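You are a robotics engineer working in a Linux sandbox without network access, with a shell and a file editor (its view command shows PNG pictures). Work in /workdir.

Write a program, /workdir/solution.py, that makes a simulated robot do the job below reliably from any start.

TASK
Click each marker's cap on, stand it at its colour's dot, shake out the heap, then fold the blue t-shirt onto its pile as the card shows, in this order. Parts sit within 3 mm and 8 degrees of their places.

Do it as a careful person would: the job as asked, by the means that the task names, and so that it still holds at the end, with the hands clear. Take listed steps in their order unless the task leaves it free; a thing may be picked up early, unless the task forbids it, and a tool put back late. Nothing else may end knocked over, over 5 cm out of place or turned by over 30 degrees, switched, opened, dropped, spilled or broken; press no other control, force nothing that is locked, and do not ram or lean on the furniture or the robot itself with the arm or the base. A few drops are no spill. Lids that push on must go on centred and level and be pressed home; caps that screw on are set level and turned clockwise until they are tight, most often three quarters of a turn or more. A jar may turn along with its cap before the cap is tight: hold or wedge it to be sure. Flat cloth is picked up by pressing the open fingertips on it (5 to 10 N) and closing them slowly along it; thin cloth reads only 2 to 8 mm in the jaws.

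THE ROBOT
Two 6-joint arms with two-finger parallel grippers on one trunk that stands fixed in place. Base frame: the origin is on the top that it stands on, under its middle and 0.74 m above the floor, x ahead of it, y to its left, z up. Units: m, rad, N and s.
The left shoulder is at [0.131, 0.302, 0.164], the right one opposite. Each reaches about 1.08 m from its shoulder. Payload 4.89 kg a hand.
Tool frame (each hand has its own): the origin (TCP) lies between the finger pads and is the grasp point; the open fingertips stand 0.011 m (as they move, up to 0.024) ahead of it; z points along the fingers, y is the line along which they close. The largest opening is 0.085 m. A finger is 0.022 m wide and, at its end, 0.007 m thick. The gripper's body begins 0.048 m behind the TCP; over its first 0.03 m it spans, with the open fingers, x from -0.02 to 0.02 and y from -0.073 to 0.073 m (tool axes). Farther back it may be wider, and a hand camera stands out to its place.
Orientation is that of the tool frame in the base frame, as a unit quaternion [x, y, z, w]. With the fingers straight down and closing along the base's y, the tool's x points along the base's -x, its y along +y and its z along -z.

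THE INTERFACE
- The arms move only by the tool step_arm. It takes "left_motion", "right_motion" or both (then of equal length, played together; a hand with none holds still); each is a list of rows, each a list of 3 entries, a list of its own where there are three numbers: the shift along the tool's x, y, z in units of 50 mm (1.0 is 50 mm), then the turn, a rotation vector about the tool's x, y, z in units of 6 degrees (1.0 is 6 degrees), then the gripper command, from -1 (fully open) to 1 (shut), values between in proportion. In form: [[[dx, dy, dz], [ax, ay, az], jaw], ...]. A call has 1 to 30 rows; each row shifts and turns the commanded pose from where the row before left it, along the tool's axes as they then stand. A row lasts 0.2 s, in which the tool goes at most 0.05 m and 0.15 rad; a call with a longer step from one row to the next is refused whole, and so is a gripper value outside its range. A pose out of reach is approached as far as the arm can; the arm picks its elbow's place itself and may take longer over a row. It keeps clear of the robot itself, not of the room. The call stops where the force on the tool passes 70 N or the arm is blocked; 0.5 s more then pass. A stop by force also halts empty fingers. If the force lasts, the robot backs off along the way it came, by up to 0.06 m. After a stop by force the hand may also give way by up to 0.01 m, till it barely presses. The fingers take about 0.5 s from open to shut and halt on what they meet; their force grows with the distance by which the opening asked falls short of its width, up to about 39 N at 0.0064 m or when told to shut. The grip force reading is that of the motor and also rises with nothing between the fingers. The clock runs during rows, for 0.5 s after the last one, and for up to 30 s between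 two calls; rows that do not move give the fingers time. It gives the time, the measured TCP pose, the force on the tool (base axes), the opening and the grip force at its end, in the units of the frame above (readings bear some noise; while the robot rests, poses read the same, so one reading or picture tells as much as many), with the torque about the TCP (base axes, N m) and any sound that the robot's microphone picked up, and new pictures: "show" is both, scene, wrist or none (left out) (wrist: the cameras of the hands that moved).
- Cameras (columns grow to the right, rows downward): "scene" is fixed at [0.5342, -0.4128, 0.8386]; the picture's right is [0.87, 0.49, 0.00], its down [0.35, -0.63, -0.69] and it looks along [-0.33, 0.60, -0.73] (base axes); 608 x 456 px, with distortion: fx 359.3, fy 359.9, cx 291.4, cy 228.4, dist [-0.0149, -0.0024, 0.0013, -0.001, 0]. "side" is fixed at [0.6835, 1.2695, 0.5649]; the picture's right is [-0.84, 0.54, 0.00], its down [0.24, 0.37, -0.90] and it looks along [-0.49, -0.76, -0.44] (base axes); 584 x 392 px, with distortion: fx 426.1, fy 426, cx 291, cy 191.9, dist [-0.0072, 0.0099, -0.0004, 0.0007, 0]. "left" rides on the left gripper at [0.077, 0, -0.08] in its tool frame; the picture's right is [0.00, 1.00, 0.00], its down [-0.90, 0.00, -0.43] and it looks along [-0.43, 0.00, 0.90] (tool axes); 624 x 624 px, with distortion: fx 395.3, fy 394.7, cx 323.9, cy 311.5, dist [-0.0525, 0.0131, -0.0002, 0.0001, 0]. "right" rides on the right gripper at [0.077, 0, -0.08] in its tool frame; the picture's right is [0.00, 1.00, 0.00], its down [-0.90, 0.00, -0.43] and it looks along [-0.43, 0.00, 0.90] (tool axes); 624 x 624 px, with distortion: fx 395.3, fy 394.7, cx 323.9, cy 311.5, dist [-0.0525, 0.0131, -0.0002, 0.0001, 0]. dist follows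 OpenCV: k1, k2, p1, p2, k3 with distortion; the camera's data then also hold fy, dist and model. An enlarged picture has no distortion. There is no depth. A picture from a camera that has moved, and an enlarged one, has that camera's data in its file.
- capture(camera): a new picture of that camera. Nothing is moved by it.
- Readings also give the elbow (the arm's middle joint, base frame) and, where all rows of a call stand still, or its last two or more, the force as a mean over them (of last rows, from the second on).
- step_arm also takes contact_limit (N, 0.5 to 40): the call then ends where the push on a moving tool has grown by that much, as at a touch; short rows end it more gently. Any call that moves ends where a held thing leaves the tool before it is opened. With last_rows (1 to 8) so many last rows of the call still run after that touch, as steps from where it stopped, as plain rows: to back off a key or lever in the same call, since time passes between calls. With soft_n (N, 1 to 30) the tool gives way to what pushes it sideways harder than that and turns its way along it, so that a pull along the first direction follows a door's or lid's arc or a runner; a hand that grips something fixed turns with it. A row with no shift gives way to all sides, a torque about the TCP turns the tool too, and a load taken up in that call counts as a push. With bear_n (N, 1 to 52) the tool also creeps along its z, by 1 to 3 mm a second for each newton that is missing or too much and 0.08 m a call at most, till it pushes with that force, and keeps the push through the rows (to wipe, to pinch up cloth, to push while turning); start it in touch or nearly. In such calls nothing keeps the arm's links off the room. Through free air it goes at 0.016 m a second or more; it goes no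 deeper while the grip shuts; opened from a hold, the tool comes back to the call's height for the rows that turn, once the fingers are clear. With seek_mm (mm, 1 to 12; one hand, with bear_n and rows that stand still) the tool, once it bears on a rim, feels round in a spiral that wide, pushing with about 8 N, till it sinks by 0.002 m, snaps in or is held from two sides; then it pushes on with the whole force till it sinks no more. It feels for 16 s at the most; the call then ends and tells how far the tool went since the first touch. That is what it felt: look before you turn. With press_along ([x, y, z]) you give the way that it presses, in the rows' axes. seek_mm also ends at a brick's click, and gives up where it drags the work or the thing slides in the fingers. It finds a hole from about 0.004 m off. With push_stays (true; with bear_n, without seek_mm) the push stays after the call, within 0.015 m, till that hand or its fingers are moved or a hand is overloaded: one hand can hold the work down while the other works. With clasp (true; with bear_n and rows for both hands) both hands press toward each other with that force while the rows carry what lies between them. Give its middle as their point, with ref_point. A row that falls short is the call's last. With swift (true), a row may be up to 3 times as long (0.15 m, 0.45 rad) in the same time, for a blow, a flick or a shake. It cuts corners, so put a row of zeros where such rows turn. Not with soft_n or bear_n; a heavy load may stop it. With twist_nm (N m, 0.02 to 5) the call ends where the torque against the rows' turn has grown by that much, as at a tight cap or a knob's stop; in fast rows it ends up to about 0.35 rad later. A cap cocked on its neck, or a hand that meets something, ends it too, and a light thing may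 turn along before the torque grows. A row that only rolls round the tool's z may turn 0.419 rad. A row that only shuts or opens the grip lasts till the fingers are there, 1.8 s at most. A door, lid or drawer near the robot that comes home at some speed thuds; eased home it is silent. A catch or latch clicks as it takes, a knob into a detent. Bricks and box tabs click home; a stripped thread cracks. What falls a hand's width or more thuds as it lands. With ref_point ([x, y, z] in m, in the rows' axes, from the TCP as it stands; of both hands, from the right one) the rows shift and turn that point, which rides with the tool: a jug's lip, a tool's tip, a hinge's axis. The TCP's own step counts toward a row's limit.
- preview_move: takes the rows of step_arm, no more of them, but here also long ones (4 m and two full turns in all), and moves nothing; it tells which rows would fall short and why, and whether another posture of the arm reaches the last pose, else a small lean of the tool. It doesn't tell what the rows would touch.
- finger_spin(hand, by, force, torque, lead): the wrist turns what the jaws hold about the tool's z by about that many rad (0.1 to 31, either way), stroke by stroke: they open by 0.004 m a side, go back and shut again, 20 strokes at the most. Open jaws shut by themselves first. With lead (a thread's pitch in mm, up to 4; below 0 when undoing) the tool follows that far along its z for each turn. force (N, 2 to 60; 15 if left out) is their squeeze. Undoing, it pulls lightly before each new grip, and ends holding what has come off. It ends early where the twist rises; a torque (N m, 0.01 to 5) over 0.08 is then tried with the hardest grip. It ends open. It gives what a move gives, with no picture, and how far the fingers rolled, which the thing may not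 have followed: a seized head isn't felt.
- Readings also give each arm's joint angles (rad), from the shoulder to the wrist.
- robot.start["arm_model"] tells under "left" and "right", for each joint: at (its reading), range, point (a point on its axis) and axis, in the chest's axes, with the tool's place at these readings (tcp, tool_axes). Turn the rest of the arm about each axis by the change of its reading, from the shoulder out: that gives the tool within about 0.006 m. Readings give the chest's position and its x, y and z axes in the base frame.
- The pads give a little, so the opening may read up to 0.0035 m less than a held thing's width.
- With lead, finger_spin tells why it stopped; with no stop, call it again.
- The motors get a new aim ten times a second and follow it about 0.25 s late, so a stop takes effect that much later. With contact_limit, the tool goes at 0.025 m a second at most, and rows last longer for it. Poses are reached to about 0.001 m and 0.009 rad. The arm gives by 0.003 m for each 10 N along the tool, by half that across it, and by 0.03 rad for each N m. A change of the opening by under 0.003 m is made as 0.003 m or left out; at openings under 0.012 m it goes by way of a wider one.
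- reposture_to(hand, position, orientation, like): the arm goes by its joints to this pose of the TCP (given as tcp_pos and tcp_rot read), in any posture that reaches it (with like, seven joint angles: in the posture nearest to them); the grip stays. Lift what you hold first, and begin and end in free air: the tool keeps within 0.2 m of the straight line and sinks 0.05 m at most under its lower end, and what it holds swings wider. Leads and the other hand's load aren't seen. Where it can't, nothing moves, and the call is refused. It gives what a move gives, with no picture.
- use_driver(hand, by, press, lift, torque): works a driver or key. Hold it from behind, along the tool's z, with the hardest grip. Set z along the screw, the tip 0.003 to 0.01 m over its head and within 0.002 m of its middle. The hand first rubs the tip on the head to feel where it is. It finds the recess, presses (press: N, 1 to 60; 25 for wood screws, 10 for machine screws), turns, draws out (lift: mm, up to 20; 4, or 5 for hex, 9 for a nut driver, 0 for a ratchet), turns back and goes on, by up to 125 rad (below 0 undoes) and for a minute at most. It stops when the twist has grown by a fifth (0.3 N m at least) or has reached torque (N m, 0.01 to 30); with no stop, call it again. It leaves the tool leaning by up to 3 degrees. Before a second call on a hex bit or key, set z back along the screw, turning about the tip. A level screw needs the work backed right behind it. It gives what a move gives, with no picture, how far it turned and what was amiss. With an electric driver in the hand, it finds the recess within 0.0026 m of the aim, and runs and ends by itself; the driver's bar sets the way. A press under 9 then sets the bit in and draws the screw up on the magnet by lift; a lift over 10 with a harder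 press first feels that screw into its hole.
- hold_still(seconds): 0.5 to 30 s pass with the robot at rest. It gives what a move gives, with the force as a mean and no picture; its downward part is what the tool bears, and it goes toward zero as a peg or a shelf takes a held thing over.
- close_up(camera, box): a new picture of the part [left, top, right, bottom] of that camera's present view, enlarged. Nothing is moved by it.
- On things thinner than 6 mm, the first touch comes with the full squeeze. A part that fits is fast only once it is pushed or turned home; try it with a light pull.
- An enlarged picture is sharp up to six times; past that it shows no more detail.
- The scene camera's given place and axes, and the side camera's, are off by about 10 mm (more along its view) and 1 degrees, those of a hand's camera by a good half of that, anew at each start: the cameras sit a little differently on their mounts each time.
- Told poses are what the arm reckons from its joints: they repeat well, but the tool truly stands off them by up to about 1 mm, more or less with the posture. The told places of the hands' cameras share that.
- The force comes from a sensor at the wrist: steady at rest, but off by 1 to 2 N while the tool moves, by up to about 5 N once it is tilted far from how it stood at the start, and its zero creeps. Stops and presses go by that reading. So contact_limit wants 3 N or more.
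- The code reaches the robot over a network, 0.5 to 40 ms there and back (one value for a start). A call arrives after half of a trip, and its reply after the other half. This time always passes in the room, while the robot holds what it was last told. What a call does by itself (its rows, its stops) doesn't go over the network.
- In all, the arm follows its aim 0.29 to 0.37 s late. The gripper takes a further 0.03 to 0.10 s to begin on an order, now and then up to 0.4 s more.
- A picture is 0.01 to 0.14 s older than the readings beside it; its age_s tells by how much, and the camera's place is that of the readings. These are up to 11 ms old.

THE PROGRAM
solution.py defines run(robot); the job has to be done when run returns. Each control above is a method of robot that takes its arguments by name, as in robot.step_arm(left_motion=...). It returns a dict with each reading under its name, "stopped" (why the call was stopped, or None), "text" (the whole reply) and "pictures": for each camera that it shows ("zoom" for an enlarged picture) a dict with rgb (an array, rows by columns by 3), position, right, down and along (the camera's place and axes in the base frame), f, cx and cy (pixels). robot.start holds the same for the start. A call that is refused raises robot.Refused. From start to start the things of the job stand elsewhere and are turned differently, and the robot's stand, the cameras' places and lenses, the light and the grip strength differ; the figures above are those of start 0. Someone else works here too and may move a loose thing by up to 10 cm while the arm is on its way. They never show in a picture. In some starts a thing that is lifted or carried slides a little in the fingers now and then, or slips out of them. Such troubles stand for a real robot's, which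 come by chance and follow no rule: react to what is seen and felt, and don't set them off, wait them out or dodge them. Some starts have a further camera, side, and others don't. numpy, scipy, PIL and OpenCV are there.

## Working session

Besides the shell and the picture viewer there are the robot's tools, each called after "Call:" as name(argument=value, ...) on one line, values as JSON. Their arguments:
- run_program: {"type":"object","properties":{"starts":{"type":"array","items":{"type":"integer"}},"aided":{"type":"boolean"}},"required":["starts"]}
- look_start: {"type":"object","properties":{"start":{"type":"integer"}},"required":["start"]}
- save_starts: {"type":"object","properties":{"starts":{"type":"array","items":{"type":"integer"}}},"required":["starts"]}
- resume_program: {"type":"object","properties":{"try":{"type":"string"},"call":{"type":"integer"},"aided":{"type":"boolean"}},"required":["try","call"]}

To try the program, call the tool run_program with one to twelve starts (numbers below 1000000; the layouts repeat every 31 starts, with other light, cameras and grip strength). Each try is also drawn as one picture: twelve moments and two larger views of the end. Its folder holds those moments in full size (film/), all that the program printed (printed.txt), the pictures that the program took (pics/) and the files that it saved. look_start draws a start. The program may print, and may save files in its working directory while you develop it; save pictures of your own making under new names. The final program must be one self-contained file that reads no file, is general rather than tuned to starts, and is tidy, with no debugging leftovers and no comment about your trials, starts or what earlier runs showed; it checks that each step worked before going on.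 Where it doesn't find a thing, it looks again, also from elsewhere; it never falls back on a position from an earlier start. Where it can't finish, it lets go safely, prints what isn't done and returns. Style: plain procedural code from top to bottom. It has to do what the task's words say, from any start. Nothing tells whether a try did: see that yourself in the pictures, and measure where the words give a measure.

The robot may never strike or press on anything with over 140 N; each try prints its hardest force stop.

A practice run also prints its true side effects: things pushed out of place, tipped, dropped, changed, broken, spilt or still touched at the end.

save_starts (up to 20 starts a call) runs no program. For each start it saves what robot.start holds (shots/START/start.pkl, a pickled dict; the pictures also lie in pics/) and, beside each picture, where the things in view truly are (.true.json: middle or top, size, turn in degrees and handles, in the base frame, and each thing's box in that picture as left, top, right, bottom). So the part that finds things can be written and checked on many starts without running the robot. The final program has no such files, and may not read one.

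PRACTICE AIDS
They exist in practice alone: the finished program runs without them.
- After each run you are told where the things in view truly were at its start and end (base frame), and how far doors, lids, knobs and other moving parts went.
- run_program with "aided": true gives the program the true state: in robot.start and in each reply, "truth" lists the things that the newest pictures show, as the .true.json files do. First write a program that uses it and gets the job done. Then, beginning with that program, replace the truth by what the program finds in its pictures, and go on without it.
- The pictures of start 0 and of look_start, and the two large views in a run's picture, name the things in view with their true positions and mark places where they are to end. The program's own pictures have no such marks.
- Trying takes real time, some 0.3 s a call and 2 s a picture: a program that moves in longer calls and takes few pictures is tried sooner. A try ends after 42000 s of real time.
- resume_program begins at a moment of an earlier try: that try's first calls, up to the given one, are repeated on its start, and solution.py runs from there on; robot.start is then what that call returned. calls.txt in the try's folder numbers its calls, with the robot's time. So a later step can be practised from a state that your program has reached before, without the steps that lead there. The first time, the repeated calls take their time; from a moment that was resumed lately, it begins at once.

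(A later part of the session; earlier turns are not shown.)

View /workdir/runs/077_start77/film.png

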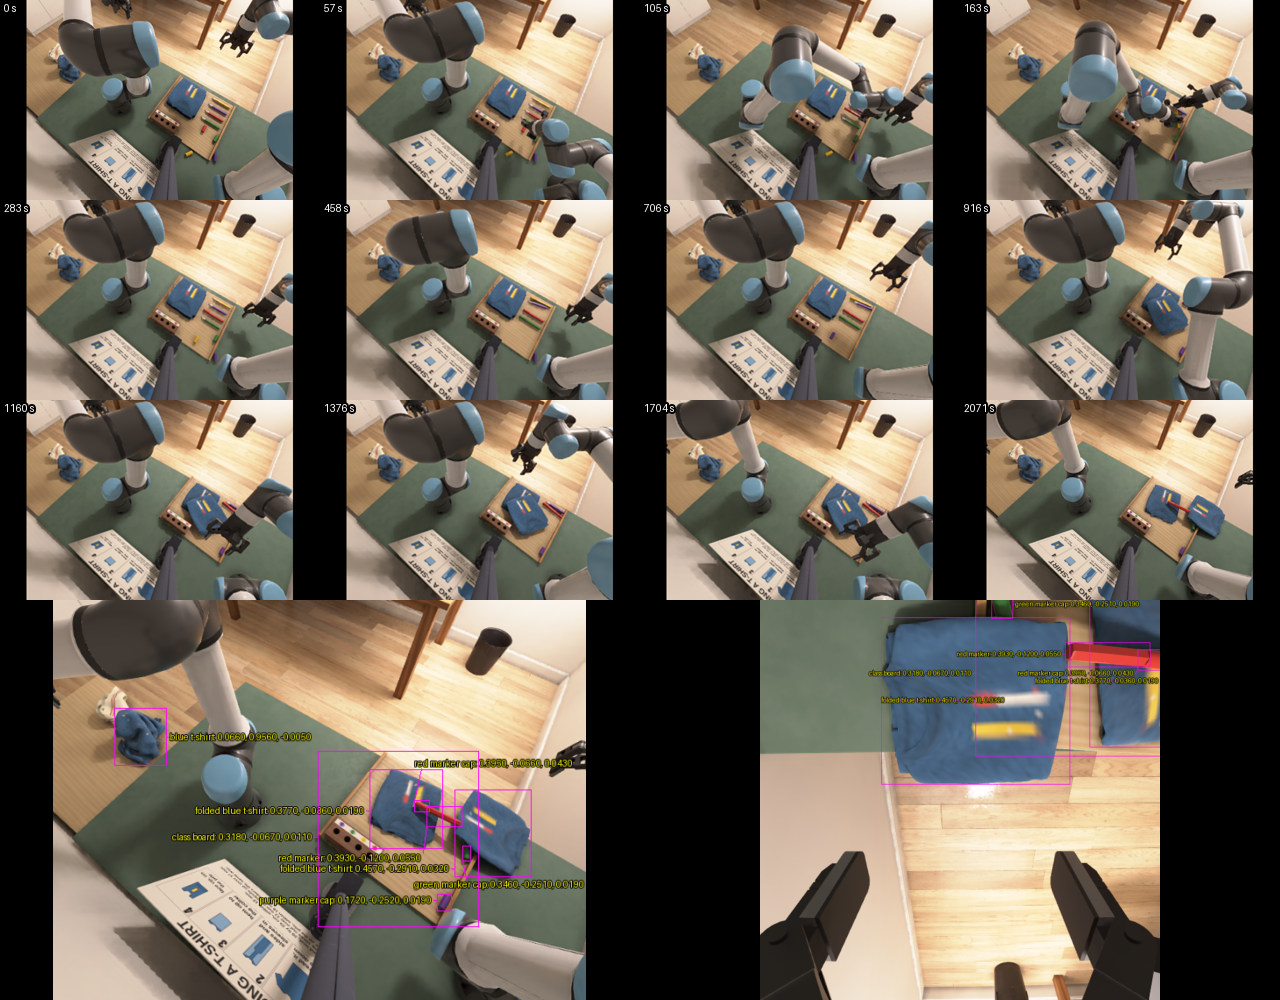

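```bash
cd /workdir && sed -n 95,260p runs/077_start77/log.txt | cut -c1-260
```

```text
   truth mouth {'corners': [[0.166, 0.93, -0.034], [0.127, 1.06, -0.033], [-0.02, 0.993, -0.03], [-0.001, 0.846, -0.036]], 'top_z': 0.088, 'own_corners': [[0.063, 0.875, -0.038], [0.043, 0.951, -0.039], [0.164, 0.974, -0.039], [-0.006, 0.894, -0.037]], 'lies_o
mouth away
pick left green marker moved [0. 0. 0.] z [ 0.  0. -1.] x [ 0.004 -1.     0.   ] 0.0345 393.9
[lifted] t=400.4 wall=493 | l [0.285, -0.154, 0.11] F[-0.4, -0.1, 0.0] w0.0187 | r [0.401, -0.299, 0.089] F[-0.9, -0.3, -0.6] w0.0187
meeting 0.019233497044576765 [-0.5   -0.866  0.   ] [-0.614  0.35  -0.707] [ 0.001  0.002 -1.   ]
short by 0.0143 0.023205080756887552
heard  0 0.0143
   ## step_arm the right tool went since the first touch: [0.0006, 0.0014, 0.0002] 
felt 0.0008 [1.318 2.755 0.3  ] 431.4
short by 0.0014 0.6624355652982131
   ## step_arm heard: snap 
heard snap 24 -0.0006
laid [ 0.285 -0.119  0.019] [0. 1. 0.] [ 0.001  0.    -0.002]
pick right purple cap moved [0. 0. 0.] z [ 0.219 -0.449 -0.866] x [-0.38   0.778 -0.5  ] 0.048 465.2
[lifted] t=471.2 wall=573 | l [0.362, 0.58, 0.092] F[-0.6, -0.5, -0.1] w0.0324 | r [0.112, -0.22, 0.097] F[-1.1, -0.4, 0.6] w0.0419
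laid [ 0.15  -0.1    0.019] [1. 0. 0.] [ 0.    -0.    -0.002]
pick right purple cap moved [ 0.001 -0.003  0.   ] z [ 0.  0. -1.] x [-1.     0.003  0.   ] 0.0345 485.9
[lifted] t=491.5 wall=592 | l [0.362, 0.58, 0.092] F[-0.5, -0.1, -0.3] w0.0324 | r [0.151, -0.102, 0.11] F[0.2, 0.2, -0.5] w0.0184
[mouth] t=491.5 wall=592 | l [0.362, 0.58, 0.092] F[-0.5, -0.1, -0.3] w0.0324 | r [0.151, -0.102, 0.11] F[0.2, 0.2, -0.5] w0.0184
   truth mouth {'corners': [[0.166, 0.93, -0.034], [0.127, 1.06, -0.033], [-0.02, 0.993, -0.03], [-0.001, 0.846, -0.036]], 'top_z': 0.088, 'own_corners': [[0.063, 0.875, -0.038], [0.043, 0.951, -0.039], [0.164, 0.974, -0.039], [-0.006, 0.894, -0.037]], 'lies_o
mouth near
pick left purple marker moved [0. 0. 0.] z [ 0.  0. -1.] x [-0.002  1.     0.   ] 0.0345 497.7
[lifted] t=503.4 wall=605 | l [0.396, -0.155, 0.109] F[-0.2, 0.3, -0.3] w0.0000 | r [0.401, -0.299, 0.089] F[-1.1, -0.7, -0.5] w0.0184
Setback: a cap or marker isn't in the fingers.
STUCK a cap or marker isn't in the fingers ['click_cap', 'pick', 'check_hold'] 503.4
laid [ 0.15  -0.07   0.019] [1. 0. 0.] [-0.    -0.    -0.001]
Setback: there is no room to look.
STUCK there is no room to look ['add_view', 'lookout'] 548.0
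[survey] t=568.9 wall=685 | l [0.34, 0.72, 0.32] F[-0.1, -0.6, -0.4] w0.0347 | r [0.538, 0.117, 0.219] F[-0.9, -0.5, -1.1] w0.0848
   truth survey {'corners': [[0.166, 0.93, -0.034], [0.127, 1.06, -0.033], [-0.02, 0.993, -0.03], [-0.001, 0.846, -0.036]], 'top_z': 0.088, 'own_corners': [[0.063, 0.875, -0.038], [0.043, 0.951, -0.039], [0.164, 0.974, -0.039], [-0.006, 0.894, -0.037]], 'lies_
survey 11 
   ('red', 'capped') [ 0.339 -0.118  0.018] [-0.004  1.     0.   ] 0.0005 True 
   ('yellow', 'capped') [ 0.454 -0.12   0.018] [-0.092  0.996  0.   ] 0.0008 True 
   ('green', 'capped') [ 0.285 -0.118  0.018] [-0.004  1.     0.   ] 0.0006 True 
   ('purple', 'marker') [ 0.43  -0.119  0.017] [ 0.221 -0.975 -0.   ] 0.0009 True 
   ('purple', 'cap') [ 0.15  -0.07   0.018] [-1.     0.002  0.   ] 0.0004 True
block [-0.012 -0.077 -0.166 -0.038] 0.00035690514768010884
drag ('purple', 'marker') 0.0349802605389826 [-0.342  0.    -0.94 ] [ 0. -1.  0.] [ 0.221 -0.975  0.   ]
[dragged] t=602.1 wall=721 | l [0.34, 0.72, 0.32] F[-0.3, 0.0, -0.6] w0.0347 | r [0.44, -0.179, 0.051] F[-0.5, 3.5, 5.5] w0.0000
[survey] t=617.7 wall=738 | l [0.34, 0.72, 0.32] F[-0.3, 0.1, -0.4] w0.0347 | r [0.257, -0.221, 0.186] F[1.1, -0.2, -1.2] w0.0851
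   truth survey {'corners': [[0.166, 0.93, -0.034], [0.127, 1.06, -0.033], [-0.02, 0.993, -0.03], [-0.001, 0.846, -0.036]], 'top_z': 0.088, 'own_corners': [[0.063, 0.875, -0.038], [0.043, 0.951, -0.039], [0.164, 0.974, -0.039], [-0.006, 0.894, -0.037]], 'lies_
survey 4 
   ('red', 'capped') [ 0.339 -0.118  0.018] [0.007 1.    0.   ] 0.0005 True 
   ('yellow', 'capped') [ 0.455 -0.118  0.018] [-0.138  0.99   0.   ] 0.0009 True 
   ('green', 'capped') [ 0.285 -0.118  0.018] [-0.003  1.     0.   ] 0.0007 True 
   ('purple', 'marker') [ 0.439 -0.154  0.017] [-0.185  0.983  0.   ] 0.0007 True 
   ('purple', 'cap') [ 0.15  -0.07   0.018] [1.    0.003 0.   ] 0.0004 True
drag ('purple', 'marker') 0.04496490881987347 [-0.129  0.483 -0.866] [0.966 0.259 0.   ] [ 0.185 -0.983 -0.   ]
[dragged] t=636.9 wall=762 | l [0.34, 0.72, 0.32] F[-0.3, -0.1, -0.2] w0.0347 | r [0.451, -0.213, 0.047] F[0.5, 2.0, 5.9] w0.0000
[survey] t=648.9 wall=776 | l [0.34, 0.72, 0.32] F[-0.4, 0.2, -0.4] w0.0347 | r [0.264, -0.215, 0.18] F[0.9, -0.1, -1.1] w0.0851
   truth survey {'corners': [[0.166, 0.93, -0.034], [0.127, 1.06, -0.033], [-0.02, 0.993, -0.03], [-0.001, 0.846, -0.036]], 'top_z': 0.088, 'own_corners': [[0.063, 0.875, -0.038], [0.043, 0.951, -0.039], [0.164, 0.974, -0.039], [-0.006, 0.894, -0.037]], 'lies_
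survey 4 
   ('red', 'capped') [ 0.339 -0.118  0.018] [-0.008  1.     0.   ] 0.0006 True 
   ('yellow', 'capped') [ 0.456 -0.118  0.018] [-0.158  0.987  0.   ] 0.0007 True 
   ('green', 'capped') [ 0.285 -0.119  0.018] [-0.002  1.     0.   ] 0.0006 True 
   ('purple', 'marker') [ 0.442 -0.153  0.017] [-0.154  0.988  0.   ] 0.0007 True 
   ('purple', 'cap') [ 0.151 -0.07   0.018] [-1.     0.003  0.   ] 0.0005 True
drag ('purple', 'marker') 0.044628374512098806 [ 0.129 -0.483 -0.866] [0.966 0.259 0.   ] [ 0.154 -0.988 -0.   ]
[dragged] t=667.1 wall=795 | l [0.34, 0.72, 0.32] F[-0.5, 0.5, -0.7] w0.0347 | r [0.452, -0.212, 0.051] F[-1.5, -0.2, 0.7] w0.0000
[survey] t=680.6 wall=810 | l [0.34, 0.72, 0.32] F[-0.4, -0.4, -0.1] w0.0347 | r [0.245, -0.23, 0.173] F[1.2, 0.2, -1.1] w0.0851
   truth survey {'corners': [[0.166, 0.93, -0.034], [0.127, 1.06, -0.033], [-0.02, 0.993, -0.03], [-0.001, 0.846, -0.036]], 'top_z': 0.088, 'own_corners': [[0.063, 0.875, -0.038], [0.043, 0.951, -0.039], [0.164, 0.974, -0.039], [-0.006, 0.894, -0.037]], 'lies_
survey 4 
   ('red', 'capped') [ 0.339 -0.119  0.018] [-0.007  1.     0.   ] 0.0006 True 
   ('yellow', 'capped') [ 0.457 -0.118  0.018] [-0.158  0.987  0.   ] 0.0008 True 
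   ('green', 'capped') [ 0.285 -0.118  0.018] [-0.002  1.     0.   ] 0.0006 True 
   ('purple', 'marker') [ 0.443 -0.154  0.017] [-0.147  0.989  0.   ] 0.0009 True 
   ('purple', 'cap') [ 0.15  -0.07   0.018] [1.    0.005 0.   ] 0.0004 True
drag ('purple', 'marker') 0.045378565866021306 [ 0.166 -0.621 -0.766] [-0.966 -0.259  0.   ] [ 0.147 -0.989 -0.   ]
[dragged] t=699.5 wall=827 | l [0.34, 0.72, 0.32] F[-0.5, -0.2, -0.2] w0.0347 | r [0.449, -0.202, 0.061] F[-2.2, -0.5, 1.5] w0.0000
[survey] t=714.1 wall=843 | l [0.34, 0.72, 0.32] F[-0.7, -0.5, -0.2] w0.0347 | r [0.268, -0.202, 0.189] F[0.9, -0.2, -0.6] w0.0851
   truth survey {'corners': [[0.166, 0.93, -0.034], [0.127, 1.06, -0.033], [-0.02, 0.993, -0.03], [-0.001, 0.846, -0.036]], 'top_z': 0.088, 'own_corners': [[0.063, 0.875, -0.038], [0.043, 0.951, -0.039], [0.164, 0.974, -0.039], [-0.006, 0.894, -0.037]], 'lies_
survey 4 
   ('red', 'capped') [ 0.339 -0.119  0.018] [0.007 1.    0.   ] 0.0005 True 
   ('yellow', 'capped') [ 0.457 -0.119  0.018] [-0.162  0.987  0.   ] 0.0011 True 
   ('green', 'capped') [ 0.285 -0.119  0.018] [-0.004  1.     0.   ] 0.0007 True 
   ('purple', 'marker') [ 0.442 -0.154  0.017] [-0.151  0.988  0.   ] 0.0008 True 
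   ('purple', 'cap') [ 0.151 -0.07   0.018] [-1.     0.002 -0.   ] 0.0004 True
drag ('purple', 'marker') 0.045163227183340995 [ 0.129 -0.483 -0.866] [0.966 0.259 0.   ] [ 0.151 -0.988 -0.   ]
[dragged] t=734.9 wall=864 | l [0.34, 0.72, 0.32] F[-0.6, -0.2, 0.4] w0.0347 | r [0.452, -0.212, 0.056] F[-1.5, -0.2, 1.2] w0.0000
[survey] t=746.6 wall=877 | l [0.34, 0.72, 0.32] F[-0.2, 0.2, -0.3] w0.0347 | r [0.264, -0.193, 0.194] F[1.0, -0.1, -0.3] w0.0851
   truth survey {'corners': [[0.166, 0.93, -0.034], [0.127, 1.06, -0.033], [-0.02, 0.993, -0.03], [-0.001, 0.846, -0.036]], 'top_z': 0.088, 'own_corners': [[0.063, 0.875, -0.038], [0.043, 0.951, -0.039], [0.164, 0.974, -0.039], [-0.006, 0.894, -0.037]], 'lies_
survey 4 
   ('red', 'capped') [ 0.339 -0.119  0.018] [0.005 1.    0.   ] 0.0005 True 
   ('yellow', 'capped') [ 0.457 -0.118  0.018] [-0.16   0.987  0.   ] 0.0008 True 
   ('green', 'capped') [ 0.286 -0.119  0.018] [-0.001  1.     0.   ] 0.0005 True 
   ('purple', 'marker') [ 0.443 -0.154  0.017] [-0.144  0.99   0.   ] 0.0009 True 
   ('purple', 'cap') [ 0.151 -0.07   0.018] [1.    0.006 0.   ] 0.0004 True
drag ('purple', 'marker') 0.0453986344968703 [-0.166  0.621 -0.766] [-0.966 -0.259  0.   ] [ 0.144 -0.99  -0.   ]
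[dragged] t=766.2 wall=902 | l [0.34, 0.72, 0.32] F[-0.7, -0.3, -0.3] w0.0347 | r [0.453, -0.209, 0.05] F[-0.8, 19.1, 29.9] w0.0000
[survey] t=805.2 wall=962 | l [0.34, 0.72, 0.32] F[-0.7, -0.1, -0.3] w0.0347 | r [0.468, -0.366, 0.234] F[0.1, -0.1, -0.3] w0.0851
   truth survey {'corners': [[0.166, 0.93, -0.034], [0.127, 1.06, -0.033], [-0.02, 0.993, -0.03], [-0.001, 0.846, -0.036]], 'top_z': 0.088, 'own_corners': [[0.063, 0.875, -0.038], [0.043, 0.951, -0.039], [0.164, 0.974, -0.039], [-0.006, 0.894, -0.037]], 'lies_
survey 10 
   ('red', 'capped') [ 0.344 -0.13   0.018] [0.035 0.999 0.   ] 0.0005 True 
   ('yellow', 'capped') [ 0.462 -0.133  0.018] [-0.13   0.992  0.   ] 0.0009 True 
   ('green', 'capped') [ 0.29  -0.128  0.018] [0.03 1.   0.  ] 0.0006 True 
   ('purple', 'marker') [ 0.447 -0.168  0.017] [-0.115  0.993  0.   ] 0.0008 True 
   ('purple', 'cap') [ 0.157 -0.075  0.018] [-1.     0.032  0.   ] 0.0004 True
drag ('purple', 'marker') 0.05050615896324509 [-0.171 -0.296 -0.94 ] [-0.866  0.5    0.   ] [ 0.115 -0.993 -0.   ]
[dragged] t=829.6 wall=990 | l [0.34, 0.72, 0.32] F[-0.7, 0.2, -0.1] w0.0347 | r [0.452, -0.232, 0.05] F[-0.9, -0.5, 1.0] w0.0000
stand green 0.02819994196375781 180
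pick right green capped moved [0. 0. 0.] z [-0.01  -0.342 -0.94 ] x [ 0.028  0.939 -0.342] 0.0345 839.3
[lifted] t=844.8 wall=1004 | l [-0.101, 0.899, 0.3] F[-1.2, -0.2, -0.3] w0.0851 | r [0.291, -0.091, 0.108] F[-0.5, -0.8, 0.4] w0.0187
[carry] t=850.4 wall=1010 | l [-0.101, 0.899, 0.3] F[-1.1, -0.3, 0.0] w0.0851 | r [0.268, 0.129, 0.182] F[-2.5, -0.3, -1.1] w0.0187
   truth carry {'corners': [[0.166, 0.93, -0.034], [0.127, 1.06, -0.033], [-0.02, 0.993, -0.03], [-0.001, 0.846, -0.036]], 'top_z': 0.088, 'own_corners': [[0.063, 0.875, -0.038], [0.043, 0.951, -0.039], [0.164, 0.974, -0.039], [-0.006, 0.894, -0.037]], 'lies_o
dots [0.012]
Setback: the marker block has been moved.
STUCK the marker block has been moved ['stand'] 850.4
   ## step_arm heard: thud, thud 
   ## step_arm heard: thud 
Setback: a move was stopped: stopped in row 4 (right hand): the held thing left the tool; the commanded pose is now the measured one.
STUCK a move was stopped: stopped in row 4 (right hand): the held thing left the tool; the commanded pose is now the measured one ['lay_down', 'travel', 'play'] 859.9
Setback: a move was stopped: stopped in row 12 (right hand): the force on the tool passed its limit at 70 N (the readings are from after the stop); the commanded pose is now the measured one.
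STUCK a move was stopped: stopped in row 12 (right hand): the force on the tool passed its limit at 70 N (the readings are from after the stop); the commanded pose is now the measured one ['lay_down', 'travel', 'play'] 863.1
Setback: a move was stopped: stopped in row 3 (right hand): the force on the tool passed its limit at 81 N (the readings are from after the stop); the commanded pose is now the measured one.
STUCK a move was stopped: stopped in row 3 (right hand): the force on the tool passed its limit at 81 N (the readings are from after the stop); the commanded pose is now the measured one ['lay_down', 'travel', 'play'] 864.5
Setback: a cap or marker can't be put down.
STUCK a cap or marker can't be put down ['put_rods_down'] 864.5
Setback: there is no room to look.
STUCK there is no room to look ['add_view', 'lookout'] 892.7
Setback: there is no room to look.
STUCK there is no room to look ['add_view', 'lookout'] 956.0
[survey] t=956.0 wall=1190 | l [0.34, 0.719, 0.32] F[-0.5, -0.7, 0.2] w0.0851 | r [0.08, -0.157, 0.275] F[-0.5, -0.5, 0.0] w0.0851
   truth survey {'corners': [[0.166, 0.93, -0.034], [0.127, 1.06, -0.033], [-0.02, 0.993, -0.03], [-0.001, 0.846, -0.036]], 'top_z': 0.088, 'own_corners': [[0.063, 0.875, -0.038], [0.043, 0.951, -0.039], [0.164, 0.974, -0.039], [-0.006, 0.894, -0.037]], 'lies_
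survey 14 
   ('red', 'capped') [ 0.449 -0.2    0.018] [0.184 0.983 0.   ] 0.0006 True 
   ('purple', 'cap') [ 0.171 -0.251  0.016] [-0.999  0.055  0.   ] 0.0007 False 
   ('purple', 'marker') [ 0.474 -0.222  0.016] [0.052 0.999 0.   ] 0.0010 False
Setback: there is no room to look.
STUCK there is no room to look ['add_view', 'lookout'] 998.7
[survey] t=1059.5 wall=1339 | l [0.34, 0.72, 0.32] F[-0.8, 0.0, 0.2] w0.0851 | r [0.077, -0.112, 0.248] F[0.7, -0.4, -0.5] w0.0851
   truth survey {'corners': [[0.166, 0.93, -0.034], [0.127, 1.06, -0.033], [-0.02, 0.993, -0.03], [-0.001, 0.846, -0.036]], 'top_z': 0.088, 'own_corners': [[0.063, 0.875, -0.038], [0.043, 0.951, -0.039], [0.164, 0.974, -0.039], [-0.006, 0.894, -0.037]], 'lies_
survey 15 
   ('red', 'capped') [ 0.449 -0.2    0.018] [0.185 0.983 0.   ] 0.0005 True 
   ('purple', 'cap') [ 0.171 -0.251  0.016] [-0.999  0.046  0.   ] 0.0007 False 
   ('purple', 'marker') [ 0.474 -0.222  0.016] [0.049 0.999 0.   ] 0.0009 False
Setback: there is no room to look.
STUCK there is no room to look ['add_view', 'lookout'] 1101.6
[survey] t=1161.3 wall=1482 | l [0.34, 0.72, 0.32] F[-0.9, 0.3, 0.0] w0.0851 | r [0.101, -0.116, 0.233] F[0.1, -0.2, -0.4] w0.0851
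   truth survey {'corners': [[0.166, 0.93, -0.034], [0.127, 1.06, -0.033], [-0.02, 0.993, -0.03], [-0.001, 0.846, -0.036]], 'top_z': 0.088, 'own_corners': [[0.063, 0.875, -0.038], [0.043, 0.951, -0.039], [0.164, 0.974, -0.039], [-0.006, 0.894, -0.037]], 'lies_
survey 15 
   ('red', 'capped') [ 0.449 -0.201  0.018] [0.182 0.983 0.   ] 0.0007 True 
   ('purple', 'cap') [ 0.172 -0.253  0.016] [-0.998  0.056  0.   ] 0.0007 False 
   ('purple', 'marker') [ 0.474 -0.222  0.015] [0.051 0.999 0.   ] 0.0010 False
drag ('red', 'capped') 0.05951999183917028 [-0.129 -0.483 -0.866] [-0.966  0.259  0.   ] [-0.182 -0.983 -0.   ]
[dragged] t=1197.1 wall=1517 | l [-0.1, 0.9, 0.299] F[-0.5, 0.2, -0.1] w0.0851 | r [0.437, -0.263, 0.052] F[-1.2, 1.4, 3.9] w0.0000
Setback: there is no room to look.
STUCK there is no room to look ['add_view', 'lookout'] 1224.2
[survey] t=1283.8 wall=1670 | l [0.34, 0.721, 0.319] F[-0.4, 0.2, 0.3] w0.0851 | r [0.11, -0.091, 0.254] F[-0.5, -0.5, -0.3] w0.0851
   truth survey {'corners': [[0.166, 0.93, -0.034], [0.127, 1.06, -0.033], [-0.02, 0.993, -0.03], [-0.001, 0.846, -0.036]], 'top_z': 0.088, 'own_corners': [[0.063, 0.875, -0.038], [0.043, 0.951, -0.039], [0.164, 0.974, -0.039], [-0.006, 0.894, -0.037]], 'lies_
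survey 15 
   ('red', 'capped') [ 0.447 -0.205  0.018] [0.196 0.981 0.   ] 0.0008 True 
   ('purple', 'marker') [ 0.473 -0.223  0.017] [0.05  0.999 0.   ] 0.0011 False 
   ('purple', 'cap') [ 0.172 -0.251  0.017] [-0.998  0.058  0.   ] 0.0007 False
drag ('red', 'capped') 0.05913871996337673 [ 0.089  0.33  -0.94 ] [-0.966  0.259  0.   ] [-0.196 -0.981 -0.   ]
[dragged] t=1320.6 wall=1705 | l [-0.1, 0.9, 0.299] F[-0.8, -0.5, -0.1] w0.0851 | r [0.439, -0.259, 0.051] F[1.5, 6.9, 10.2] w0.0000
Setback: there is no room to look.
STUCK there is no room to look ['add_view', 'lookout'] 1349.8
[survey] t=1416.2 wall=1871 | l [0.34, 0.719, 0.32] F[-0.6, 0.1, 0.6] w0.0851 | r [0.103, -0.11, 0.245] F[0.2, -0.5, -0.3] w0.0851
   truth survey {'corners': [[0.166, 0.93, -0.034], [0.127, 1.06, -0.033], [-0.02, 0.993, -0.03], [-0.001, 0.846, -0.036]], 'top_z': 0.088, 'own_corners': [[0.063, 0.875, -0.038], [0.043, 0.951, -0.039], [0.164, 0.974, -0.039], [-0.006, 0.894, -0.037]], 'lies_
survey 15 
   ('red', 'capped') [ 0.446 -0.205  0.018] [0.179 0.984 0.   ] 0.0006 True 
   ('purple', 'marker') [ 0.474 -0.223  0.017] [0.054 0.999 0.   ] 0.0011 False 
   ('purple', 'cap') [ 0.172 -0.252  0.019] [-0.999  0.053  0.   ] 0.0007 False
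drag ('red', 'capped') 0.05967312192808962 [ 0.     0.5   -0.866] [ 1. -0.  0.] [-0.179 -0.984 -0.   ]
[dragged] t=1456.2 wall=1907 | l [-0.098, 0.9, 0.299] F[-1.0, 0.2, 0.3] w0.0851 | r [0.437, -0.26, 0.051] F[1.7, 11.2, 18.3] w0.0000
Setback: there is no room to look.
```

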